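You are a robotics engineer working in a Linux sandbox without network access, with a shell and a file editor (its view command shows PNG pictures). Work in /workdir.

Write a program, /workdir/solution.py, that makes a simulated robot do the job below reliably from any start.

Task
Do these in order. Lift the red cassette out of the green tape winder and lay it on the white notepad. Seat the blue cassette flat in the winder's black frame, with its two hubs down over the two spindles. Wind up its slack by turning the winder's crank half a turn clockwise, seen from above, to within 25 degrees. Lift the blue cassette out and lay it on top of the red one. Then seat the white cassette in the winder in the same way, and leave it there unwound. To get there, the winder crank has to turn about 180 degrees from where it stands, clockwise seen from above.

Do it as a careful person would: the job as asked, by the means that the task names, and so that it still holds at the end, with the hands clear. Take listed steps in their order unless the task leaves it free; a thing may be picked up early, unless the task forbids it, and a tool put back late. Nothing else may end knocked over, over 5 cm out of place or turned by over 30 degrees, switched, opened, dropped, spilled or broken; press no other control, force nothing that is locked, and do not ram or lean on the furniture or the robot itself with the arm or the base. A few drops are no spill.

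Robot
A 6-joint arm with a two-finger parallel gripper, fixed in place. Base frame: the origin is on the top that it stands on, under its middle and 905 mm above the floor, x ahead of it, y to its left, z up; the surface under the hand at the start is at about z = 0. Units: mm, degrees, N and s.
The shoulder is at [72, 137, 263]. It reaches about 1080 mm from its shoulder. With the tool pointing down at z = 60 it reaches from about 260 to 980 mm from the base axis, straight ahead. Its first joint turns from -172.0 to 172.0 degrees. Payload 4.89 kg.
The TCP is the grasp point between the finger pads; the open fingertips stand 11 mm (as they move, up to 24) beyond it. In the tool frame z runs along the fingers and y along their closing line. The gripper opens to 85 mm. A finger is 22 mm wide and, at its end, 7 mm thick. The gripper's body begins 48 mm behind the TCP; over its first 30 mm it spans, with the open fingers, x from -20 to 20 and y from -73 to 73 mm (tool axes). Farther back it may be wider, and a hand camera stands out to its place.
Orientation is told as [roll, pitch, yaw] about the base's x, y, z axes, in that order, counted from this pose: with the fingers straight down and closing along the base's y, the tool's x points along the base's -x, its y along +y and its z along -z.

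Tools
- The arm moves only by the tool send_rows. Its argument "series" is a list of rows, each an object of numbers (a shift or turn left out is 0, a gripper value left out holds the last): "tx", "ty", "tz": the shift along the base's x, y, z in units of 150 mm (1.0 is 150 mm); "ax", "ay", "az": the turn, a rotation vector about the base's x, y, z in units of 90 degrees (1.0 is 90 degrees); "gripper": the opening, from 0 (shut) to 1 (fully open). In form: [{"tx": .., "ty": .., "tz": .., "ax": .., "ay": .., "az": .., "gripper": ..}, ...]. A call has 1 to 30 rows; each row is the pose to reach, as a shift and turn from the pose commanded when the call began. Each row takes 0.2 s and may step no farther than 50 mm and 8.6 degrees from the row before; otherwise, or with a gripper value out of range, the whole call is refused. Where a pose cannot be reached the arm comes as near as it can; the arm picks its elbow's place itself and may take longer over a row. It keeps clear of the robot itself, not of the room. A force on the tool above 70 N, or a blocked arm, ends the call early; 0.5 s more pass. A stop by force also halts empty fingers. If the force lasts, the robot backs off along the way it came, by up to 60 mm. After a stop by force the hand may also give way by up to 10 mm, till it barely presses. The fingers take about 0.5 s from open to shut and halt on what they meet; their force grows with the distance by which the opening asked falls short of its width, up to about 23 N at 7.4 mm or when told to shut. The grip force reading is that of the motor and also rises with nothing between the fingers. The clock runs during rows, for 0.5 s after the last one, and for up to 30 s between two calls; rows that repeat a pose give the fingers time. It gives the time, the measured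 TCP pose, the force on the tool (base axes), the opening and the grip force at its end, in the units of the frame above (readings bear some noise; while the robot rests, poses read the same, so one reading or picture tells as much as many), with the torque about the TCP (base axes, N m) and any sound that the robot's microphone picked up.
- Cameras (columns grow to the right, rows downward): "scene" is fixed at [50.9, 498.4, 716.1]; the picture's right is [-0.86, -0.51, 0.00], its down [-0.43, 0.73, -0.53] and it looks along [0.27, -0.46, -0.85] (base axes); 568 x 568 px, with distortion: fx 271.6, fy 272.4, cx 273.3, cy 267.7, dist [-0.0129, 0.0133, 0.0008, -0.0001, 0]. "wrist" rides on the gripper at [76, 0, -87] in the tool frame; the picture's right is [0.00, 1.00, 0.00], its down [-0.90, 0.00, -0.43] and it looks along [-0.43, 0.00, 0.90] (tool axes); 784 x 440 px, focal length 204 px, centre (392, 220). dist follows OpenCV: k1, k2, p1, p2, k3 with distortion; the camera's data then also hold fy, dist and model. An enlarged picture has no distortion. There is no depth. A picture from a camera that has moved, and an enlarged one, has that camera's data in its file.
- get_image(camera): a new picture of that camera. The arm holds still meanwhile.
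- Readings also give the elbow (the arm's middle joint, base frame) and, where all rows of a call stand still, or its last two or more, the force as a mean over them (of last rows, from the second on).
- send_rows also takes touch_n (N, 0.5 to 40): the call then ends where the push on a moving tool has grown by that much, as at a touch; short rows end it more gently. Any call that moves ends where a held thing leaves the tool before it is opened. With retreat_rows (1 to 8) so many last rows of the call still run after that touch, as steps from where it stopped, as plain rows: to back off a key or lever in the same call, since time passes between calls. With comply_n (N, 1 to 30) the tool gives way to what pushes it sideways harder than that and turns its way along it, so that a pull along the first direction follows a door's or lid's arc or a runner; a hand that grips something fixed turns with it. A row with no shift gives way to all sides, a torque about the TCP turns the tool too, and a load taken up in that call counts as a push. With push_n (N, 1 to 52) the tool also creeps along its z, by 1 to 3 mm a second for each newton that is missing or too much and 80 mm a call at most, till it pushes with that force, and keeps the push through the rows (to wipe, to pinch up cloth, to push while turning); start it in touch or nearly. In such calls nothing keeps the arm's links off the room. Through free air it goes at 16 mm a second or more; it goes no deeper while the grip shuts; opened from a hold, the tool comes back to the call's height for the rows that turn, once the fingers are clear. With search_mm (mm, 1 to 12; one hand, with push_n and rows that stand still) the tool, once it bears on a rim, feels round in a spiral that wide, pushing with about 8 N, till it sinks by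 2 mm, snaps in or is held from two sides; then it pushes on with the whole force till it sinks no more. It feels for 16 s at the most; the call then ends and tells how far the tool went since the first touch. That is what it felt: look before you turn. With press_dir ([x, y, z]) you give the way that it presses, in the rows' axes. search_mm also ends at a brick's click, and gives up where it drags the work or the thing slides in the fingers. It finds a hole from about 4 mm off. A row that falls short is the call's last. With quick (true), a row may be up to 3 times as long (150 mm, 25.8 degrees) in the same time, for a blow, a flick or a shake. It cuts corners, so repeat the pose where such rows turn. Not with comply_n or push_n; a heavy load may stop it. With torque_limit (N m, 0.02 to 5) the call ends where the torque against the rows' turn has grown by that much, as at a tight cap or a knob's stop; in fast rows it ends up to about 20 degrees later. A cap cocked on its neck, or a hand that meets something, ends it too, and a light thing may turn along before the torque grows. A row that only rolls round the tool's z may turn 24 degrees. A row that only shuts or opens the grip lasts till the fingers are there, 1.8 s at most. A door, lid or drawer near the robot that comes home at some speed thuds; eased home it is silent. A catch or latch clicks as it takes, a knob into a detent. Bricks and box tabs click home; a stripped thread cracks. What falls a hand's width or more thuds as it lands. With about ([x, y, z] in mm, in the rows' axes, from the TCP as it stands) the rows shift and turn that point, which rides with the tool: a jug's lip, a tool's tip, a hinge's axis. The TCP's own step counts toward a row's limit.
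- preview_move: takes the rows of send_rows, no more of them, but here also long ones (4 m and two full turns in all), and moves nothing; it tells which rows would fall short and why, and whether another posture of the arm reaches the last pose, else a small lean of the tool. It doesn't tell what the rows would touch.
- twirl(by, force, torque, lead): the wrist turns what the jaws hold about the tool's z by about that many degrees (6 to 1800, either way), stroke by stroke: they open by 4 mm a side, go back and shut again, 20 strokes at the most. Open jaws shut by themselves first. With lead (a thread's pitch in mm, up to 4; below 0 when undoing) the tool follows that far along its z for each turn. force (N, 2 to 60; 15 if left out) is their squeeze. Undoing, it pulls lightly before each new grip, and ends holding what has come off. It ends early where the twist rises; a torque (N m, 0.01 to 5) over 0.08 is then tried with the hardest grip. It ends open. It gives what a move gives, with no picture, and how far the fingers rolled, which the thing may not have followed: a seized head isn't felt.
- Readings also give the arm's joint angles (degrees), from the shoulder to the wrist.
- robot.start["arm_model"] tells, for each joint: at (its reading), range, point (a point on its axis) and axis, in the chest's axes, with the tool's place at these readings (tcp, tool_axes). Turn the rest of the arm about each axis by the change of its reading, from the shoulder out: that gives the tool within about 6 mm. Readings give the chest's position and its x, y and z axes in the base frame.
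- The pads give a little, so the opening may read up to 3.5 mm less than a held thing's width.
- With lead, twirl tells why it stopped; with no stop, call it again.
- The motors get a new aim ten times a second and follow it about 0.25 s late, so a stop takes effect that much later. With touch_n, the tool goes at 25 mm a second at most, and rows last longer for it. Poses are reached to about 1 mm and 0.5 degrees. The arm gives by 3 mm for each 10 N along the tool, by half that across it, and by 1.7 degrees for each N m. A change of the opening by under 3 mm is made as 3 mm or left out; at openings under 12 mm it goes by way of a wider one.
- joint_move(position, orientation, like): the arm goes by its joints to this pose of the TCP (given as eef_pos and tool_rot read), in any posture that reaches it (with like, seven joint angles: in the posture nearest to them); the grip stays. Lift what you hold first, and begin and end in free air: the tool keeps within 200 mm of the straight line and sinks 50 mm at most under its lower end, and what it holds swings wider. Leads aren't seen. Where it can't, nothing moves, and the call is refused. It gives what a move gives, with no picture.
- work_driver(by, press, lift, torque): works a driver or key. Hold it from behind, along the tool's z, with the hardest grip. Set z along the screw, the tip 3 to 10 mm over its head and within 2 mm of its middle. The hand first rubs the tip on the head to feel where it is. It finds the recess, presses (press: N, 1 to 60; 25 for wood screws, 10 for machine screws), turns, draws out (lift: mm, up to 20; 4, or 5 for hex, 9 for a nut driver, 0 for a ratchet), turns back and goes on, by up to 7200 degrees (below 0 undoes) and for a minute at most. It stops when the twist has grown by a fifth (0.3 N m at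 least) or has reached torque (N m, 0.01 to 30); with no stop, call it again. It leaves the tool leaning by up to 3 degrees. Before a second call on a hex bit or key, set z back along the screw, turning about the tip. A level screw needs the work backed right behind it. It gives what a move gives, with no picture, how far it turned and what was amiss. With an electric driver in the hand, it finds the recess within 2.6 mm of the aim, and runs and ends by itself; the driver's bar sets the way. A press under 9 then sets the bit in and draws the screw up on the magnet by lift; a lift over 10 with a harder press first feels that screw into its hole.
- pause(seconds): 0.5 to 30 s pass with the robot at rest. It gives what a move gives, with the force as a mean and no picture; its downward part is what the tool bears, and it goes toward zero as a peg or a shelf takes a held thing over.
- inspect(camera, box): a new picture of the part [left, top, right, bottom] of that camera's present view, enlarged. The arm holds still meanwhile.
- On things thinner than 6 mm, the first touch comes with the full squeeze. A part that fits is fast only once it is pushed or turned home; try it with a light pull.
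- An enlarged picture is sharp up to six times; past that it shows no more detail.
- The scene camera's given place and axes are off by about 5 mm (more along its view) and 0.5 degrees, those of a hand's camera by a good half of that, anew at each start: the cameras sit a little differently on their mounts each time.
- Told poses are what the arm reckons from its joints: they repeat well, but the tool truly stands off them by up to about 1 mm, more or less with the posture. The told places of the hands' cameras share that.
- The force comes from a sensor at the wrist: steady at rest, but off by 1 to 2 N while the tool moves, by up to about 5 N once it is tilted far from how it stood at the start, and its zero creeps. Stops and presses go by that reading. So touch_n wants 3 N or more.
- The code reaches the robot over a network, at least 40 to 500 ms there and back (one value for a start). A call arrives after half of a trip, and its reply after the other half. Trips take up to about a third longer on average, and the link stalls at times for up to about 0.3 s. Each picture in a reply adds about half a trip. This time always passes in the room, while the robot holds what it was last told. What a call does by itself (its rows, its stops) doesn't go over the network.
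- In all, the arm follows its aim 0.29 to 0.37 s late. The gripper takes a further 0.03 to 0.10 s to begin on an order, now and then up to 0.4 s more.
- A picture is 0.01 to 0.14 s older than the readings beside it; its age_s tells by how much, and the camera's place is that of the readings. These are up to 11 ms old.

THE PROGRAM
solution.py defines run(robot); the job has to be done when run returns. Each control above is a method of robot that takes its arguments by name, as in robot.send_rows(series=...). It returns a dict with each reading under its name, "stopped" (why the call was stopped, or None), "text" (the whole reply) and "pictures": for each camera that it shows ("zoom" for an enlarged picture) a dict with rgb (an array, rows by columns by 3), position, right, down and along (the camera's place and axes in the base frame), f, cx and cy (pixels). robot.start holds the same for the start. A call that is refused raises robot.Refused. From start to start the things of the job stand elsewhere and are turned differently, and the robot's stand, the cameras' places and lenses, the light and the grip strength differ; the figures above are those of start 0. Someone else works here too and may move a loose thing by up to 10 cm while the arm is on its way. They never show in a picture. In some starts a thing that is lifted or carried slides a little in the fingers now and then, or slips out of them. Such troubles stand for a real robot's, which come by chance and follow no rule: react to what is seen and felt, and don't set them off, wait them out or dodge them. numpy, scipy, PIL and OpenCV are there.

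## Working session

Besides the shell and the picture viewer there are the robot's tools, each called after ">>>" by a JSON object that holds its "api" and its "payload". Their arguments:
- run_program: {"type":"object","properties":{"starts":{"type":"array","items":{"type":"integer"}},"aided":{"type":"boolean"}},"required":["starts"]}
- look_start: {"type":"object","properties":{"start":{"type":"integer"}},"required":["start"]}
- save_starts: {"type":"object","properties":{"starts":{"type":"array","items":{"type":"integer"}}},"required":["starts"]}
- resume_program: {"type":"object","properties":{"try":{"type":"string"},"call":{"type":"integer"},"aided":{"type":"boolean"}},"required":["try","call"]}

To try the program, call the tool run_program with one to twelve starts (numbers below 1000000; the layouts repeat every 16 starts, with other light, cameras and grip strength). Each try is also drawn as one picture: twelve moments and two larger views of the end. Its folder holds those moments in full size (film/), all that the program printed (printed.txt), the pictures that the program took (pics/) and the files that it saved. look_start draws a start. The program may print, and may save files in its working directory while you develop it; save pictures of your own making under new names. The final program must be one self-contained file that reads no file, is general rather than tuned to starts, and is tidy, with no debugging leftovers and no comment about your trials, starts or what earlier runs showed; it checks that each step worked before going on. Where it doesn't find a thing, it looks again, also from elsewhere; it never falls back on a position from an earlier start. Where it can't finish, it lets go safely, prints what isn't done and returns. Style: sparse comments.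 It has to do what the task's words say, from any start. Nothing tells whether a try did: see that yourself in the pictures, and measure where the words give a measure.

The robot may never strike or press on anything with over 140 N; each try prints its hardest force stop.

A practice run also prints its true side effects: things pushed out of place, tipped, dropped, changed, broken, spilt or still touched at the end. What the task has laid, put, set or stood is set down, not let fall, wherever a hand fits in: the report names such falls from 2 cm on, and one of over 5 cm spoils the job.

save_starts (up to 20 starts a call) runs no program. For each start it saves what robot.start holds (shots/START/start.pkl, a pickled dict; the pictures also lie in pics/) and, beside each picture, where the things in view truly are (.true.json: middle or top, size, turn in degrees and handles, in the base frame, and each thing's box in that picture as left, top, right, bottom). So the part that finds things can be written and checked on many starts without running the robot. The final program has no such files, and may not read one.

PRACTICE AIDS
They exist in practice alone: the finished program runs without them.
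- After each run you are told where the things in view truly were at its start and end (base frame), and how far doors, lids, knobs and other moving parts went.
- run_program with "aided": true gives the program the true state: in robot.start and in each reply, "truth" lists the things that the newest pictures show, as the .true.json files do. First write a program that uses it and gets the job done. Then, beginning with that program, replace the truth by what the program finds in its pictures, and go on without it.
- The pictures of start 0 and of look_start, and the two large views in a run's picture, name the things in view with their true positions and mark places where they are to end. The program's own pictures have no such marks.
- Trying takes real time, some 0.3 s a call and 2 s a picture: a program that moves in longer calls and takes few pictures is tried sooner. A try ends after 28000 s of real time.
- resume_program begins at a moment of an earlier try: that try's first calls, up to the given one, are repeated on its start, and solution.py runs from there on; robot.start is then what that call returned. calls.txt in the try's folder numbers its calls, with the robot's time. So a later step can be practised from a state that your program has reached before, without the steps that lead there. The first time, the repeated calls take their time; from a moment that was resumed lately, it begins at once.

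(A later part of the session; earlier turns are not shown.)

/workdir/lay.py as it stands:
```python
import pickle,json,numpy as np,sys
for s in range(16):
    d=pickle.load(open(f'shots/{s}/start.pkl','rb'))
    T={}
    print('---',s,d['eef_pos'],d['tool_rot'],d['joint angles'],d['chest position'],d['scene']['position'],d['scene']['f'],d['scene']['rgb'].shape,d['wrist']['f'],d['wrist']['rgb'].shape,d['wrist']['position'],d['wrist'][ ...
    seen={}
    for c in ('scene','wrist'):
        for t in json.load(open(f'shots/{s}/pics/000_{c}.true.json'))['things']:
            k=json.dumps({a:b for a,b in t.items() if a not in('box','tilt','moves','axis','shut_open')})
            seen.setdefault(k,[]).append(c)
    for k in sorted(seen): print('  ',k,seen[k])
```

```bash
cd /workdir; sed -i "s/^    T={}/    d.update(d['pictures'])/" lay.py; python3 lay.py
```

```text
--- 0 [451.5, 100.2, 265.2] [0.0, 0.0, 0.0] [-5.0, -9.4, 0.0, 125.9, 116.5, 90.0, -5.1] [-0.1, 0.1, 262.9] [ 50.9 498.4 716.1] 271.6 (568, 568, 3) 203.8 (440, 784, 3) [375.4 100.  351.7] [ 0.4289 -0.0014 -0.9034] None
   {"name": "cassette", "centre": [520.0, -200.0, 45.0], "size": [100.0, 63.0, 10.0], "yaw": 180.0, "foot_top_z": [40.0, 50.0]} ['scene', 'wrist']
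   {"name": "cassette", "centre": [555.0, 32.0, 5.0], "size": [100.0, 63.0, 10.0], "yaw": 39.0, "foot_top_z": [0.0, 10.0]} ['scene', 'wrist']
   {"name": "cassette", "centre": [748.0, 73.0, 5.0], "size": [100.0, 63.0, 10.0], "yaw": 109.0, "foot_top_z": [0.0, 10.0]} ['scene', 'wrist']
   {"name": "notepad", "centre": [335.0, 51.0, 8.0], "size": [130.0, 105.0, 16.0], "yaw": -21.0, "foot_top_z": [0.0, 16.0]} ['scene', 'wrist']
   {"name": "tape winder", "centre": [520.0, -150.0, 24.0], "size": [150.0, 190.0, 48.0], "yaw": 180.0, "foot_top_z": [0.0, 48.0]} ['scene', 'wrist']
   {"name": "winder crank", "centre": [515.0, -110.0, 47.0], "handles": [[492.0, -110.0, 66.0]], "pivot": [520.0, -110.0, 44.0], "now": 0.0} ['scene', 'wrist']
   {"name": "winder tape well", "top": [520.0, -200.0, 40.0], "size": [104.0, 67.0], "yaw": 180.0} ['scene', 'wrist']
--- 1 [538.9, -332.2, 317.8] [0.0, 0.0, 0.0] [-48.0, 12.7, 0.0, 94.8, 107.5, 90.0, -48.0] [0.0, 0.1, 263.0] [401.1 497.6 716.8] 232.7 (568, 568, 3) 203.8 (440, 784, 3) [ 462.4 -332.4  404.2] [ 4.316e-01 -9.000e-04 -9.021e-01] None
   {"name": "cassette", "centre": [520.0, -200.0, 45.0], "size": [100.0, 63.0, 10.0], "yaw": 180.0, "foot_top_z": [40.0, 50.0]} ['scene', 'wrist']
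   {"name": "cassette", "centre": [533.0, 62.0, 5.0], "size": [100.0, 63.0, 10.0], "yaw": 70.0, "foot_top_z": [0.0, 10.0]} ['scene', 'wrist']
   {"name": "cassette", "centre": [781.0, 78.0, 5.0], "size": [100.0, 63.0, 10.0], "yaw": 11.0, "foot_top_z": [0.0, 10.0]} ['scene', 'wrist']
   {"name": "mixer bass knob", "centre": [574.0, -430.0, 182.0], "handles": [[574.0, -428.0, 184.0]], "pivot": [574.0, -437.0, 177.0], "now": 135.0} ['scene', 'wrist']
   {"name": "mixer drums knob", "centre": [718.0, -430.0, 182.0], "handles": [[718.0, -428.0, 184.0]], "pivot": [718.0, -437.0, 177.0], "now": 0.0} ['scene', 'wrist']
   {"name": "mixer echo knob", "centre": [502.0, -430.0, 182.0], "handles": [[502.0, -428.0, 184.0]], "pivot": [502.0, -437.0, 177.0], "now": 0.0} ['scene', 'wrist']
   {"name": "mixer looper knob", "centre": [610.0, -430.0, 182.0], "handles": [[610.0, -428.0, 184.0]], "pivot": [610.0, -437.0, 177.0], "now": 0.0} ['scene', 'wrist']
   {"name": "mixer master knob", "centre": [395.0, -427.0, 179.0], "handles": [[395.0, -426.0, 181.0]], "pivot": [395.0, -434.0, 174.0], "now": 0.0} ['scene', 'wrist']
   {"name": "mixer mic knob", "centre": [646.0, -430.0, 182.0], "handles": [[646.0, -428.0, 184.0]], "pivot": [646.0, -437.0, 177.0], "now": 0.0} ['scene', 'wrist']
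   {"name": "mixer modular knob", "centre": [682.0, -430.0, 182.0], "handles": [[682.0, -428.0, 184.0]], "pivot": [682.0, -437.0, 177.0], "now": 0.0} ['scene', 'wrist']
   {"name": "mixer mute switch", "centre": [535.0, -391.0, 146.0], "handles": [[535.0, -389.0, 146.0]], "pivot": [535.0, -407.0, 141.0], "now": -0.0} ['scene', 'wrist']
   {"name": "mixer phones knob", "centre": [538.0, -430.0, 182.0], "handles": [[538.0, -428.0, 184.0]], "pivot": [538.0, -437.0, 177.0], "now": 67.5} ['scene', 'wrist']
   {"name": "mixer treble knob", "centre": [466.0, -430.0, 182.0], "handles": [[466.0, -428.0, 184.0]], "pivot": [466.0, -437.0, 177.0], "now": 135.0} ['scene', 'wrist']
   {"name": "notepad", "centre": [350.0, 65.0, 8.0], "size": [130.0, 105.0, 16.0], "yaw": -136.0, "foot_top_z": [0.0, 16.0]} ['scene', 'wrist']
   {"name": "winder crank", "centre": [515.0, -110.0, 47.0], "handles": [[492.0, -110.0, 66.0]], "pivot": [520.0, -110.0, 44.0], "now": 0.0} ['scene', 'wrist']
   {"name": "winder tape well", "top": [520.0, -200.0, 40.0], "size": [104.0, 67.0], "yaw": 180.0} ['scene', 'wrist']
--- 2 [413.8, 138.9, 277.5] [0.0, 0.0, 0.0] [0.8, -14.2, 0.0, 127.6, 113.4, 90.0, 0.8] [-0.1, 0.0, 263.0] [ 52.4 647.8 560.5] 262.5 (568, 568, 3) 203.8 (440, 784, 3) [337.8 138.7 364.1] [ 0.4305  0.001  -0.9026] None
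   {"name": "cassette", "centre": [496.0, 19.0, 5.0], "size": [100.0, 63.0, 10.0], "yaw": -83.0, "foot_top_z": [0.0, 10.0]} ['scene', 'wrist']
   {"name": "cassette", "centre": [520.0, -200.0, 45.0], "size": [100.0, 63.0, 10.0], "yaw": 180.0, "foot_top_z": [40.0, 50.0]} ['scene', 'wrist']
   {"name": "cassette", "centre": [679.0, 28.0, 5.0], "size": [100.0, 63.0, 10.0], "yaw": -91.0, "foot_top_z": [0.0, 10.0]} ['scene', 'wrist']
   {"name": "notepad", "centre": [310.0, 89.0, 8.0], "size": [130.0, 105.0, 16.0], "yaw": 139.0, "foot_top_z": [0.0, 16.0]} ['scene', 'wrist']
   {"name": "tape winder", "centre": [520.0, -150.0, 24.0], "size": [150.0, 190.0, 48.0], "yaw": 180.0, "foot_top_z": [0.0, 48.0]} ['scene', 'wrist']
   {"name": "winder crank", "centre": [515.0, -110.0, 47.0], "handles": [[492.0, -110.0, 66.0]], "pivot": [520.0, -110.0, 44.0], "now": 0.0} ['scene', 'wrist']
   {"name": "winder tape well", "top": [520.0, -200.0, 40.0], "size": [104.0, 67.0], "yaw": 180.0} ['scene', 'wrist']
--- 3 [312.0, -356.9, 254.3] [0.1, 0.0, 0.0] [-72.7, -3.6, 0.0, 122.7, 119.0, 90.0, -72.6] [0.0, 0.2, 263.0] [221.5 497.6 559.9] 241.3 (568, 568, 3) 203.8 (440, 784, 3) [ 235.8 -357.3  340.9] [ 0.4302  0.0011 -0.9027] None
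   {"name": "card reader copy button", "centre": [140.0, -362.0, 31.0], "handles": [[140.0, -362.0, 35.0]], "now": -0.0} ['scene', 'wrist']
   {"name": "card reader", "centre": [180.0, -380.0, 20.0], "size": [130.0, 85.0, 40.0], "yaw": -180.0, "foot_top_z": [0.0, 40.0]} ['scene', 'wrist']
   {"name": "cassette", "centre": [520.0, -200.0, 45.0], "size": [100.0, 63.0, 10.0], "yaw": 180.0, "foot_top_z": [40.0, 50.0]} ['scene', 'wrist']
   {"name": "cassette", "centre": [663.0, 91.0, 5.0], "size": [100.0, 63.0, 10.0], "yaw": 128.0, "foot_top_z": [0.0, 10.0]} ['scene', 'wrist']
   {"name": "cassette", "centre": [802.0, 96.0, 5.0], "size": [100.0, 63.0, 10.0], "yaw": -56.0, "foot_top_z": [0.0, 10.0]} ['scene', 'wrist']
   {"name": "computer keyboard", "centre": [215.0, -200.0, 13.0], "size": [360.0, 135.0, 26.0], "yaw": 180.0, "foot_top_z": [0.0, 26.0]} ['scene', 'wrist']
   {"name": "mixer echo knob", "centre": [502.0, -430.0, 182.0], "handles": [[502.0, -428.0, 184.0]], "pivot": [502.0, -437.0, 177.0], "now": 0.0} ['scene', 'wrist']
   {"name": "mixer master knob", "centre": [395.0, -427.0, 179.0], "handles": [[395.0, -426.0, 181.0]], "pivot": [395.0, -434.0, 174.0], "now": 0.0} ['scene', 'wrist']
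   {"name": "mixer mute switch", "centre": [535.0, -391.0, 146.0], "handles": [[535.0, -389.0, 146.0]], "pivot": [535.0, -407.0, 141.0], "now": -0.0} ['scene', 'wrist']
   {"name": "mixer power switch", "centre": [385.0, -380.0, 134.0], "handles": [[385.0, -379.0, 134.0]], "pivot": [385.0, -397.0, 129.0], "now": -0.0} ['scene', 'wrist']
   {"name": "mixer treble knob", "centre": [466.0, -430.0, 182.0], "handles": [[466.0, -428.0, 184.0]], "pivot": [466.0, -437.0, 177.0], "now": 135.0} ['scene', 'wrist']
   {"name": "monitor screen", "centre": [190.0, -464.0, 436.0], "handles": [[190.0, -459.0, 624.0]], "pivot": [190.0, -485.0, 439.0], "now": -0.0} ['scene', 'wrist']
   {"name": "notepad", "centre": [287.0, -15.0, 8.0], "size": [130.0, 105.0, 16.0], "yaw": -27.0, "foot_top_z": [0.0, 16.0]} ['scene', 'wrist']
   {"name": "winder crank", "centre": [515.0, -110.0, 47.0], "handles": [[492.0, -110.0, 66.0]], "pivot": [520.0, -110.0, 44.0], "now": 0.0} ['scene', 'wrist']
   {"name": "winder tape well", "top": [520.0, -200.0, 40.0], "size": [104.0, 67.0], "yaw": 180.0} ['scene', 'wrist']
   {"name": "wooden block", "centre": [400.0, -470.0, 34.0], "size": [55.0, 160.0, 68.0], "yaw": 180.0, "foot_top_z": [0.0, 68.0]} ['scene', 'wrist']
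--- 4 [442.9, 84.7, 315.7] [0.0, 0.0, 0.0] [-7.5, -14.4, 0.0, 121.7, 107.3, 90.0, -7.5] [-0.1, 0.1, 263.2] [220.4 647.3 559.8] 264.0 (568, 568, 3) 203.8 (440, 784, 3) [366.4  84.7 402.5] [ 4.298e-01  8.000e-04 -9.030e-01] None
   {"name": "cassette", "centre": [520.0, -200.0, 45.0], "size": [100.0, 63.0, 10.0], "yaw": 180.0, "foot_top_z": [40.0, 50.0]} ['scene', 'wrist']
   {"name": "cassette", "centre": [587.0, 111.0, 5.0], "size": [100.0, 63.0, 10.0], "yaw": -8.0, "foot_top_z": [0.0, 10.0]} ['scene', 'wrist']
   {"name": "cassette", "centre": [723.0, 17.0, 5.0], "size": [100.0, 63.0, 10.0], "yaw": -4.0, "foot_top_z": [0.0, 10.0]} ['scene', 'wrist']
   {"name": "notepad", "centre": [244.0, 77.0, 8.0], "size": [130.0, 105.0, 16.0], "yaw": 166.0, "foot_top_z": [0.0, 16.0]} ['scene', 'wrist']
   {"name": "tape winder", "centre": [520.0, -150.0, 24.0], "size": [150.0, 190.0, 48.0], "yaw": 180.0, "foot_top_z": [0.0, 48.0]} ['scene', 'wrist']
   {"name": "winder crank", "centre": [515.0, -110.0, 47.0], "handles": [[492.0, -110.0, 66.0]], "pivot": [520.0, -110.0, 44.0], "now": 0.0} ['scene', 'wrist']
   {"name": "winder tape well", "top": [520.0, -200.0, 40.0], "size": [104.0, 67.0], "yaw": 180.0} ['scene', 'wrist']
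--- 5 [305.4, -352.6, 295.8] [0.1, 0.2, -0.1] [-73.2, -7.4, 0.0, 119.3, 111.8, 90.1, -73.2] [-0.2, -0.0, 263.1] [  50.4 -648.5  716. ] 267.0 (568, 568, 3) 203.8 (440, 784, 3) [ 229.5 -352.4  382.5] [ 4.274e-01  3.000e-04 -9.041e-01] None
   {"name": "cassette", "centre": [226.0, -509.0, 45.0], "size": [100.0, 63.0, 10.0], "yaw": 135.0, "foot_top_z": [40.0, 50.0]} ['scene', 'wrist']
   {"name": "cassette", "centre": [455.0, -315.0, 5.0], "size": [100.0, 63.0, 10.0], "yaw": -22.0, "foot_top_z": [0.0, 10.0]} ['scene', 'wrist']
   {"name": "cassette", "centre": [543.0, -417.0, 5.0], "size": [100.0, 63.0, 10.0], "yaw": 67.0, "foot_top_z": [0.0, 10.0]} ['scene', 'wrist']
   {"name": "computer keyboard", "centre": [11.0, -293.0, 13.0], "size": [360.0, 135.0, 26.0], "yaw": 135.0, "foot_top_z": [0.0, 26.0]} ['scene', 'wrist']
   {"name": "furry microphone cover", "centre": [163.0, -657.0, 21.0], "corners": [[118.0, -648.0, 25.0], [175.0, -693.0, 20.0], [205.0, -648.0, 21.0], [148.0, -618.0, 14.0]], "top_z": 45.0} ['scene', 'wrist']
   {"name": "mixer bass knob", "centre": [102.0, -710.0, 182.0], "handles": [[103.0, -709.0, 184.0]], "pivot": [97.0, -715.0, 177.0], "now": 135.0} ['scene', 'wrist']
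   {"name": "mixer echo knob", "centre": [51.0, -659.0, 182.0], "handles": [[52.0, -658.0, 184.0]], "pivot": [46.0, -664.0, 177.0], "now": 0.0} ['scene', 'wrist']
   {"name": "mixer master knob", "centre": [-23.0, -581.0, 179.0], "handles": [[-22.0, -580.0, 181.0]], "pivot": [-28.0, -586.0, 174.0], "now": 0.0} ['scene', 'wrist']
   {"name": "mixer mute switch", "centre": [102.0, -654.0, 146.0], "handles": [[103.0, -653.0, 146.0]], "pivot": [90.0, -666.0, 141.0], "now": -0.0} ['scene', 'wrist']
   {"name": "mixer phones knob", "centre": [77.0, -684.0, 182.0], "handles": [[78.0, -683.0, 184.0]], "pivot": [72.0, -689.0, 177.0], "now": 67.5} ['scene', 'wrist']
   {"name": "mixer power switch", "centre": [3.0, -541.0, 134.0], "handles": [[4.0, -540.0, 134.0]], "pivot": [-9.0, -553.0, 129.0], "now": -0.0} ['scene', 'wrist']
   {"name": "mixer treble knob", "centre": [26.0, -633.0, 182.0], "handles": [[27.0, -632.0, 184.0]], "pivot": [21.0, -638.0, 177.0], "now": 135.0} ['scene', 'wrist']
   {"name": "notepad", "centre": [308.0, -180.0, 8.0], "size": [130.0, 105.0, 16.0], "yaw": 167.0, "foot_top_z": [0.0, 16.0]} ['scene', 'wrist']
   {"name": "tape winder", "centre": [262.0, -474.0, 24.0], "size": [150.0, 190.0, 48.0], "yaw": 135.0, "foot_top_z": [0.0, 48.0]} ['scene', 'wrist']
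   {"name": "winder crank", "centre": [287.0, -442.0, 47.0], "handles": [[270.0, -426.0, 66.0]], "pivot": [290.0, -445.0, 44.0], "now": 0.0} ['scene', 'wrist']
   {"name": "winder tape well", "top": [226.0, -509.0, 40.0], "size": [104.0, 67.0], "yaw": 135.0} ['scene', 'wrist']
--- 6 [461.1, -56.8, 336.2] [0.0, -0.1, 0.1] [-27.4, -13.2, 0.0, 117.8, 104.6, 89.9, -27.5] [-0.1, -0.1, 262.9] [400.8 647.3 719.9] 312.7 (568, 568, 3) 203.8 (440, 784, 3) [384.5 -57.1 422.5] [ 4.321e-01  7.000e-04 -9.019e-01] None
   {"name": "cassette", "centre": [479.0, 27.0, 5.0], "size": [100.0, 63.0, 10.0], "yaw": 117.0, "foot_top_z": [0.0, 10.0]} ['scene', 'wrist']
   {"name": "cassette", "centre": [520.0, -200.0, 45.0], "size": [100.0, 63.0, 10.0], "yaw": 180.0, "foot_top_z": [40.0, 50.0]} ['scene', 'wrist']
   {"name": "cassette", "centre": [720.0, 34.0, 5.0], "size": [100.0, 63.0, 10.0], "yaw": -74.0, "foot_top_z": [0.0, 10.0]} ['scene', 'wrist']
   {"name": "computer keyboard", "centre": [215.0, -200.0, 13.0], "size": [360.0, 135.0, 26.0], "yaw": 180.0, "foot_top_z": [0.0, 26.0]} ['scene', 'wrist']
   {"name": "mixer bass knob", "centre": [574.0, -430.0, 182.0], "handles": [[574.0, -428.0, 184.0]], "pivot": [574.0, -437.0, 177.0], "now": 135.0} ['scene', 'wrist']
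   {"name": "mixer echo knob", "centre": [502.0, -430.0, 182.0], "handles": [[502.0, -428.0, 184.0]], "pivot": [502.0, -437.0, 177.0], "now": 0.0} ['scene', 'wrist']
   {"name": "mixer looper knob", "centre": [610.0, -430.0, 182.0], "handles": [[610.0, -428.0, 184.0]], "pivot": [610.0, -437.0, 177.0], "now": 0.0} ['scene', 'wrist']
   {"name": "mixer master knob", "centre": [395.0, -427.0, 179.0], "handles": [[395.0, -426.0, 181.0]], "pivot": [395.0, -434.0, 174.0], "now": 0.0} ['scene', 'wrist']
   {"name": "mixer mute switch", "centre": [535.0, -391.0, 146.0], "handles": [[535.0, -389.0, 146.0]], "pivot": [535.0, -407.0, 141.0], "now": -0.0} ['scene', 'wrist']
   {"name": "mixer phones knob", "centre": [538.0, -430.0, 182.0], "handles": [[538.0, -428.0, 184.0]], "pivot": [538.0, -437.0, 177.0], "now": 67.5} ['scene', 'wrist']
   {"name": "mixer power switch", "centre": [385.0, -380.0, 134.0], "handles": [[385.0, -379.0, 134.0]], "pivot": [385.0, -397.0, 129.0], "now": -0.0} ['scene', 'wrist']
   {"name": "mixer treble knob", "centre": [466.0, -430.0, 182.0], "handles": [[466.0, -428.0, 184.0]], "pivot": [466.0, -437.0, 177.0], "now": 135.0} ['scene', 'wrist']
   {"name": "notepad", "centre": [208.0, 9.0, 8.0], "size": [130.0, 105.0, 16.0], "yaw": -18.0, "foot_top_z": [0.0, 16.0]} ['scene', 'wrist']
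   {"name": "tape winder", "centre": [520.0, -150.0, 24.0], "size": [150.0, 190.0, 48.0], "yaw": 180.0, "foot_top_z": [0.0, 48.0]} ['scene', 'wrist']
   {"name": "winder crank", "centre": [515.0, -110.0, 47.0], "handles": [[492.0, -110.0, 66.0]], "pivot": [520.0, -110.0, 44.0], "now": 0.0} ['scene', 'wrist']
   {"name": "winder tape well", "top": [520.0, -200.0, 40.0], "size": [104.0, 67.0], "yaw": 180.0} ['scene', 'wrist']
--- 7 [375.4, -261.0, 331.8] [0.0, 0.0, 0.0] [-58.7, -12.4, 0.0, 117.8, 105.4, 90.0, -58.7] [0.0, -0.0, 263.1] [ 52.  647.3 561. ] 240.7 (568, 568, 3) 203.8 (440, 784, 3) [ 298.8 -260.9  418. ] [ 4.298e-01  4.000e-04 -9.029e-01] None
   {"name": "cassette", "centre": [520.0, -200.0, 45.0], "size": [100.0, 63.0, 10.0], "yaw": 180.0, "foot_top_z": [40.0, 50.0]} ['scene', 'wrist']
< truncated lines 95-123 >
...p_z": [0.0, 16.0]} ['scene', 'wrist']
   {"name": "tape winder", "centre": [520.0, -150.0, 24.0], "size": [150.0, 190.0, 48.0], "yaw": 180.0, "foot_top_z": [0.0, 48.0]} ['scene', 'wrist']
   {"name": "winder crank", "centre": [515.0, -110.0, 47.0], "handles": [[492.0, -110.0, 66.0]], "pivot": [520.0, -110.0, 44.0], "now": 0.0} ['scene', 'wrist']
   {"name": "winder tape well", "top": [520.0, -200.0, 40.0], "size": [104.0, 67.0], "yaw": 180.0} ['scene', 'wrist']
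--- 9 [302.7, -372.8, 269.4] [-0.1, 0.0, 0.0] [-74.5, -3.6, 0.0, 120.3, 116.8, 90.0, -74.5] [-0.0, 0.0, 263.0] [400.4 497.5 719.6] 311.2 (568, 568, 3) 203.8 (440, 784, 3) [ 226.3 -372.6  355.6] [ 0.4317 -0.0014 -0.902 ] None
   {"name": "card reader copy button", "centre": [140.0, -362.0, 31.0], "handles": [[140.0, -362.0, 35.0]], "now": -0.0} ['scene', 'wrist']
   {"name": "card reader", "centre": [180.0, -380.0, 20.0], "size": [130.0, 85.0, 40.0], "yaw": -180.0, "foot_top_z": [0.0, 40.0]} ['scene', 'wrist']
   {"name": "cassette", "centre": [520.0, -200.0, 45.0], "size": [100.0, 63.0, 10.0], "yaw": 180.0, "foot_top_z": [40.0, 50.0]} ['scene', 'wrist']
   {"name": "cassette", "centre": [565.0, 29.0, 5.0], "size": [100.0, 63.0, 10.0], "yaw": 54.0, "foot_top_z": [0.0, 10.0]} ['scene', 'wrist']
   {"name": "cassette", "centre": [683.0, 6.0, 5.0], "size": [100.0, 63.0, 10.0], "yaw": 84.0, "foot_top_z": [0.0, 10.0]} ['scene', 'wrist']
   {"name": "mixer echo knob", "centre": [502.0, -430.0, 182.0], "handles": [[502.0, -428.0, 184.0]], "pivot": [502.0, -437.0, 177.0], "now": 0.0} ['scene', 'wrist']
   {"name": "mixer master knob", "centre": [395.0, -427.0, 179.0], "handles": [[395.0, -426.0, 181.0]], "pivot": [395.0, -434.0, 174.0], "now": 0.0} ['scene', 'wrist']
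   {"name": "mixer mute switch", "centre": [535.0, -391.0, 146.0], "handles": [[535.0, -389.0, 146.0]], "pivot": [535.0, -407.0, 141.0], "now": -0.0} ['scene', 'wrist']
   {"name": "mixer phones knob", "centre": [538.0, -430.0, 182.0], "handles": [[538.0, -428.0, 184.0]], "pivot": [538.0, -437.0, 177.0], "now": 67.5} ['scene', 'wrist']
   {"name": "mixer power switch", "centre": [385.0, -380.0, 134.0], "handles": [[385.0, -379.0, 134.0]], "pivot": [385.0, -397.0, 129.0], "now": -0.0} ['scene', 'wrist']
   {"name": "mixer treble knob", "centre": [466.0, -430.0, 182.0], "handles": [[466.0, -428.0, 184.0]], "pivot": [466.0, -437.0, 177.0], "now": 135.0} ['scene', 'wrist']
   {"name": "monitor screen", "centre": [190.0, -464.0, 436.0], "handles": [[190.0, -459.0, 624.0]], "pivot": [190.0, -485.0, 439.0], "now": -0.0} ['scene', 'wrist']
   {"name": "notepad", "centre": [289.0, 15.0, 8.0], "size": [130.0, 105.0, 16.0], "yaw": 69.0, "foot_top_z": [0.0, 16.0]} ['scene', 'wrist']
   {"name": "winder crank", "centre": [515.0, -110.0, 47.0], "handles": [[492.0, -110.0, 66.0]], "pivot": [520.0, -110.0, 44.0], "now": 0.0} ['scene', 'wrist']
   {"name": "winder tape well", "top": [520.0, -200.0, 40.0], "size": [104.0, 67.0], "yaw": 180.0} ['scene', 'wrist']
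   {"name": "wooden block", "centre": [400.0, -470.0, 34.0], "size": [55.0, 160.0, 68.0], "yaw": 180.0, "foot_top_z": [0.0, 68.0]} ['scene', 'wrist']
--- 10 [474.5, -301.8, 306.1] [0.0, 0.0, 0.0] [-51.2, 3.9, 0.0, 106.9, 110.7, 90.0, -51.2] [-0.1, 0.2, 263.0] [  51.6 -648.6  716.3] 277.0 (568, 568, 3) 203.8 (440, 784, 3) [ 398.2 -301.7  392.4] [ 0.4305 -0.0013 -0.9026] None
   {"name": "cassette", "centre": [226.0, -509.0, 45.0], "size": [100.0, 63.0, 10.0], "yaw": 135.0, "foot_top_z": [40.0, 50.0]} ['scene', 'wrist']
   {"name": "cassette", "centre": [384.0, -544.0, 5.0], "size": [100.0, 63.0, 10.0], "yaw": 32.0, "foot_top_z": [0.0, 10.0]} ['scene', 'wrist']
   {"name": "cassette", "centre": [427.0, -280.0, 5.0], "size": [100.0, 63.0, 10.0], "yaw": -108.0, "foot_top_z": [0.0, 10.0]} ['scene', 'wrist']
   {"name": "notepad", "centre": [216.0, -243.0, 8.0], "size": [130.0, 105.0, 16.0], "yaw": -58.0, "foot_top_z": [0.0, 16.0]} ['scene', 'wrist']
   {"name": "tape winder", "centre": [262.0, -474.0, 24.0], "size": [150.0, 190.0, 48.0], "yaw": 135.0, "foot_top_z": [0.0, 48.0]} ['scene', 'wrist']
   {"name": "winder crank", "centre": [287.0, -442.0, 47.0], "handles": [[270.0, -426.0, 66.0]], "pivot": [290.0, -445.0, 44.0], "now": 0.0} ['scene', 'wrist']
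   {"name": "winder tape well", "top": [226.0, -509.0, 40.0], "size": [104.0, 67.0], "yaw": 135.0} ['scene', 'wrist']
--- 11 [550.9, -78.9, 312.1] [0.0, 0.0, 0.0] [-24.8, 1.4, 0.0, 108.6, 109.9, 90.0, -24.8] [-0.0, -0.1, 262.7] [400.4 497.2 559.9] 303.4 (568, 568, 3) 203.8 (440, 784, 3) [474.3 -78.8 398.8] [ 0.4292 -0.0011 -0.9032] None
   {"name": "cassette", "centre": [520.0, -200.0, 45.0], "size": [100.0, 63.0, 10.0], "yaw": 180.0, "foot_top_z": [40.0, 50.0]} ['scene', 'wrist']
   {"name": "cassette", "centre": [604.0, 56.0, 5.0], "size": [100.0, 63.0, 10.0], "yaw": -36.0, "foot_top_z": [0.0, 10.0]} ['scene', 'wrist']
   {"name": "cassette", "centre": [656.0, -110.0, 5.0], "size": [100.0, 63.0, 10.0], "yaw": -91.0, "foot_top_z": [0.0, 10.0]} ['scene', 'wrist']
   {"name": "mixer bass knob", "centre": [574.0, -430.0, 182.0], "handles": [[574.0, -428.0, 184.0]], "pivot": [574.0, -437.0, 177.0], "now": 135.0} ['scene', 'wrist']
   {"name": "mixer echo knob", "centre": [502.0, -430.0, 182.0], "handles": [[502.0, -428.0, 184.0]], "pivot": [502.0, -437.0, 177.0], "now": 0.0} ['scene', 'wrist']
   {"name": "mixer looper knob", "centre": [610.0, -430.0, 182.0], "handles": [[610.0, -428.0, 184.0]], "pivot": [610.0, -437.0, 177.0], "now": 0.0} ['scene', 'wrist']
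   {"name": "mixer mic knob", "centre": [646.0, -430.0, 182.0], "handles": [[646.0, -428.0, 184.0]], "pivot": [646.0, -437.0, 177.0], "now": 0.0} ['scene', 'wrist']
   {"name": "mixer modular knob", "centre": [682.0, -430.0, 182.0], "handles": [[682.0, -428.0, 184.0]], "pivot": [682.0, -437.0, 177.0], "now": 0.0} ['scene', 'wrist']
   {"name": "mixer mute switch", "centre": [535.0, -391.0, 146.0], "handles": [[535.0, -389.0, 146.0]], "pivot": [535.0, -407.0, 141.0], "now": -0.0} ['scene', 'wrist']
   {"name": "mixer phones knob", "centre": [538.0, -430.0, 182.0], "handles": [[538.0, -428.0, 184.0]], "pivot": [538.0, -437.0, 177.0], "now": 67.5} ['scene', 'wrist']
   {"name": "mixer power switch", "centre": [385.0, -380.0, 134.0], "handles": [[385.0, -379.0, 134.0]], "pivot": [385.0, -397.0, 129.0], "now": -0.0} ['scene', 'wrist']
   {"name": "mixer treble knob", "centre": [466.0, -430.0, 182.0], "handles": [[466.0, -428.0, 184.0]], "pivot": [466.0, -437.0, 177.0], "now": 135.0} ['scene', 'wrist']
   {"name": "notepad", "centre": [268.0, 88.0, 8.0], "size": [130.0, 105.0, 16.0], "yaw": -3.0, "foot_top_z": [0.0, 16.0]} ['scene', 'wrist']
   {"name": "tape winder", "centre": [520.0, -150.0, 24.0], "size": [150.0, 190.0, 48.0], "yaw": 180.0, "foot_top_z": [0.0, 48.0]} ['scene', 'wrist']
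   {"name": "winder crank", "centre": [515.0, -110.0, 47.0], "handles": [[492.0, -110.0, 66.0]], "pivot": [520.0, -110.0, 44.0], "now": 0.0} ['scene', 'wrist']
   {"name": "winder tape well", "top": [520.0, -200.0, 40.0], "size": [104.0, 67.0], "yaw": 180.0} ['scene', 'wrist']
--- 12 [503.7, 235.0, 256.6] [0.0, -0.1, 0.0] [12.4, 5.3, 0.0, 113.3, 118.6, 90.0, 12.4] [-0.0, 0.0, 263.1] [ 51.  648.4 719. ] 289.6 (568, 568, 3) 203.8 (440, 784, 3) [427.7 235.  342.9] [ 4.306e-01  5.000e-04 -9.025e-01] None
   {"name": "cassette", "centre": [520.0, -200.0, 45.0], "size": [100.0, 63.0, 10.0], "yaw": 180.0, "foot_top_z": [40.0, 50.0]} ['scene', 'wrist']
   {"name": "cassette", "centre": [541.0, 16.0, 5.0], "size": [100.0, 63.0, 10.0], "yaw": 108.0, "foot_top_z": [0.0, 10.0]} ['scene', 'wrist']
   {"name": "cassette", "centre": [647.0, -104.0, 5.0], "size": [100.0, 63.0, 10.0], "yaw": 87.0, "foot_top_z": [0.0, 10.0]} ['scene', 'wrist']
   {"name": "notepad", "centre": [280.0, 30.0, 8.0], "size": [130.0, 105.0, 16.0], "yaw": -112.0, "foot_top_z": [0.0, 16.0]} ['scene', 'wrist']
   {"name": "winder crank", "centre": [515.0, -110.0, 47.0], "handles": [[492.0, -110.0, 66.0]], "pivot": [520.0, -110.0, 44.0], "now": 0.0} ['scene', 'wrist']
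   {"name": "winder tape well", "top": [520.0, -200.0, 40.0], "size": [104.0, 67.0], "yaw": 180.0} ['scene', 'wrist']
--- 13 [53.1, -557.7, 321.4] [0.1, 0.0, -0.1] [-104.6, 9.2, 0.0, 98.4, 107.6, 90.0, -104.5] [-0.1, -0.1, 263.0] [ 219.  -648.1  556.3] 203.9 (568, 568, 3) 203.8 (440, 784, 3) [ -23.2 -557.2  408. ] [ 4.295e-01  9.000e-04 -9.030e-01] None
   {"name": "cassette", "centre": [226.0, -509.0, 45.0], "size": [100.0, 63.0, 10.0], "yaw": 135.0, "foot_top_z": [40.0, 50.0]} ['scene', 'wrist']
   {"name": "cassette", "centre": [426.0, -323.0, 5.0], "size": [100.0, 63.0, 10.0], "yaw": -50.0, "foot_top_z": [0.0, 10.0]} ['scene', 'wrist']
   {"name": "cassette", "centre": [534.0, -435.0, 5.0], "size": [100.0, 63.0, 10.0], "yaw": -22.0, "foot_top_z": [0.0, 10.0]} ['scene', 'wrist']
   {"name": "desk mixer", "centre": [81.0, -746.0, 130.0], "size": [480.0, 180.0, 125.0], "yaw": 135.0, "foot_top_z": [68.0, 193.0]} ['scene', 'wrist']
   {"name": "mixer bass knob", "centre": [102.0, -710.0, 182.0], "handles": [[103.0, -709.0, 184.0]], "pivot": [97.0, -715.0, 177.0], "now": 135.0} ['scene', 'wrist']
   {"name": "mixer echo knob", "centre": [51.0, -659.0, 182.0], "handles": [[52.0, -658.0, 184.0]], "pivot": [46.0, -664.0, 177.0], "now": 0.0} ['scene', 'wrist']
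   {"name": "mixer looper knob", "centre": [128.0, -735.0, 182.0], "handles": [[129.0, -734.0, 184.0]], "pivot": [123.0, -740.0, 177.0], "now": 0.0} ['scene', 'wrist']
   {"name": "mixer master knob", "centre": [-23.0, -581.0, 179.0], "handles": [[-22.0, -580.0, 181.0]], "pivot": [-28.0, -586.0, 174.0], "now": 0.0} ['scene', 'wrist']
   {"name": "mixer mic knob", "centre": [153.0, -761.0, 182.0], "handles": [[154.0, -760.0, 184.0]], "pivot": [148.0, -766.0, 177.0], "now": 0.0} ['scene', 'wrist']
   {"name": "mixer mute switch", "centre": [102.0, -654.0, 146.0], "handles": [[103.0, -653.0, 146.0]], "pivot": [90.0, -666.0, 141.0], "now": -0.0} ['scene', 'wrist']
   {"name": "mixer phones knob", "centre": [77.0, -684.0, 182.0], "handles": [[78.0, -683.0, 184.0]], "pivot": [72.0, -689.0, 177.0], "now": 67.5} ['scene', 'wrist']
   {"name": "mixer power switch", "centre": [3.0, -541.0, 134.0], "handles": [[4.0, -540.0, 134.0]], "pivot": [-9.0, -553.0, 129.0], "now": -0.0} ['scene', 'wrist']
   {"name": "mixer treble knob", "centre": [26.0, -633.0, 182.0], "handles": [[27.0, -632.0, 184.0]], "pivot": [21.0, -638.0, 177.0], "now": 135.0} ['scene', 'wrist']
   {"name": "notepad", "centre": [278.0, -202.0, 8.0], "size": [130.0, 105.0, 16.0], "yaw": -64.0, "foot_top_z": [0.0, 16.0]} ['scene', 'wrist']
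   {"name": "winder crank", "centre": [287.0, -442.0, 47.0], "handles": [[270.0, -426.0, 66.0]], "pivot": [290.0, -445.0, 44.0], "now": 0.0} ['scene', 'wrist']
   {"name": "winder tape well", "top": [226.0, -509.0, 40.0], "size": [104.0, 67.0], "yaw": 135.0} ['scene', 'wrist']
--- 14 [526.4, 107.0, 323.0] [0.0, 0.0, -0.1] [-3.3, -1.7, 0.0, 110.0, 108.2, 90.0, -3.2] [-0.0, -0.2, 263.0] [221.4 497.6 559.8] 283.3 (568, 568, 3) 203.8 (440, 784, 3) [450.  107.3 409.8] [ 4.293e-01 -8.000e-04 -9.031e-01] None
   {"name": "cassette", "centre": [420.0, 94.0, 5.0], "size": [100.0, 63.0, 10.0], "yaw": -104.0, "foot_top_z": [0.0, 10.0]} ['scene', 'wrist']
   {"name": "cassette", "centre": [520.0, -200.0, 45.0], "size": [100.0, 63.0, 10.0], "yaw": 180.0, "foot_top_z": [40.0, 50.0]} ['scene', 'wrist']
   {"name": "cassette", "centre": [867.0, 48.0, 5.0], "size": [100.0, 63.0, 10.0], "yaw": -41.0, "foot_top_z": [0.0, 10.0]} ['scene', 'wrist']
   {"name": "notepad", "centre": [278.0, 67.0, 8.0], "size": [130.0, 105.0, 16.0], "yaw": 81.0, "foot_top_z": [0.0, 16.0]} ['scene', 'wrist']
   {"name": "tape winder", "centre": [520.0, -150.0, 24.0], "size": [150.0, 190.0, 48.0], "yaw": 180.0, "foot_top_z": [0.0, 48.0]} ['scene', 'wrist']
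   {"name": "winder crank", "centre": [515.0, -110.0, 47.0], "handles": [[492.0, -110.0, 66.0]], "pivot": [520.0, -110.0, 44.0], "now": 0.0} ['scene', 'wrist']
   {"name": "winder tape well", "top": [520.0, -200.0, 40.0], "size": [104.0, 67.0], "yaw": 180.0} ['scene', 'wrist']
--- 15 [516.1, -55.1, 303.3] [0.0, 0.0, 0.0] [-23.9, -3.5, 0.0, 114.7, 111.2, 90.0, -23.9] [0.1, -0.1, 262.9] [399.9 647.7 719.4] 284.0 (568, 568, 3) 203.8 (440, 784, 3) [439.7 -55.  389.9] [ 0.4302  0.0013 -0.9027] None
   {"name": "cassette", "centre": [520.0, -200.0, 45.0], "size": [100.0, 63.0, 10.0], "yaw": 180.0, "foot_top_z": [40.0, 50.0]} ['scene', 'wrist']
   {"name": "cassette", "centre": [549.0, 113.0, 5.0], "size": [100.0, 63.0, 10.0], "yaw": -87.0, "foot_top_z": [0.0, 10.0]} ['scene', 'wrist']
   {"name": "cassette", "centre": [756.0, 75.0, 5.0], "size": [100.0, 63.0, 10.0], "yaw": -44.0, "foot_top_z": [0.0, 10.0]} ['scene', 'wrist']
   {"name": "furry microphone cover", "centre": [580.0, -349.0, 21.0], "corners": [[542.0, -375.0, 25.0], [614.0, -366.0, 20.0], [603.0, -313.0, 21.0], [542.0, -332.0, 14.0]], "top_z": 45.0} ['scene', 'wrist']
   {"name": "mixer bass knob", "centre": [574.0, -430.0, 182.0], "handles": [[574.0, -428.0, 184.0]], "pivot": [574.0, -437.0, 177.0], "now": 135.0} ['scene', 'wrist']
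   {"name": "mixer echo knob", "centre": [502.0, -430.0, 182.0], "handles": [[502.0, -428.0, 184.0]], "pivot": [502.0, -437.0, 177.0], "now": 0.0} ['scene', 'wrist']
   {"name": "mixer looper knob", "centre": [610.0, -430.0, 182.0], "handles": [[610.0, -428.0, 184.0]], "pivot": [610.0, -437.0, 177.0], "now": 0.0} ['scene', 'wrist']
   {"name": "mixer master knob", "centre": [395.0, -427.0, 179.0], "handles": [[395.0, -426.0, 181.0]], "pivot": [395.0, -434.0, 174.0], "now": 0.0} ['scene', 'wrist']
   {"name": "mixer mute switch", "centre": [535.0, -391.0, 146.0], "handles": [[535.0, -389.0, 146.0]], "pivot": [535.0, -407.0, 141.0], "now": -0.0} ['scene', 'wrist']
   {"name": "mixer phones knob", "centre": [538.0, -430.0, 182.0], "handles": [[538.0, -428.0, 184.0]], "pivot": [538.0, -437.0, 177.0], "now": 67.5} ['scene', 'wrist']
   {"name": "mixer power switch", "centre": [385.0, -380.0, 134.0], "handles": [[385.0, -379.0, 134.0]], "pivot": [385.0, -397.0, 129.0], "now": -0.0} ['scene', 'wrist']
   {"name": "mixer treble knob", "centre": [466.0, -430.0, 182.0], "handles": [[466.0, -428.0, 184.0]], "pivot": [466.0, -437.0, 177.0], "now": 135.0} ['scene', 'wrist']
   {"name": "notepad", "centre": [236.0, -41.0, 8.0], "size": [130.0, 105.0, 16.0], "yaw": 100.0, "foot_top_z": [0.0, 16.0]} ['scene', 'wrist']
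   {"name": "tape winder", "centre": [520.0, -150.0, 24.0], "size": [150.0, 190.0, 48.0], "yaw": 180.0, "foot_top_z": [0.0, 48.0]} ['scene', 'wrist']
   {"name": "winder crank", "centre": [515.0, -110.0, 47.0], "handles": [[492.0, -110.0, 66.0]], "pivot": [520.0, -110.0, 44.0], "now": 0.0} ['scene', 'wrist']
   {"name": "winder tape well", "top": [520.0, -200.0, 40.0], "size": [104.0, 67.0], "yaw": 180.0} ['scene', 'wrist']
```

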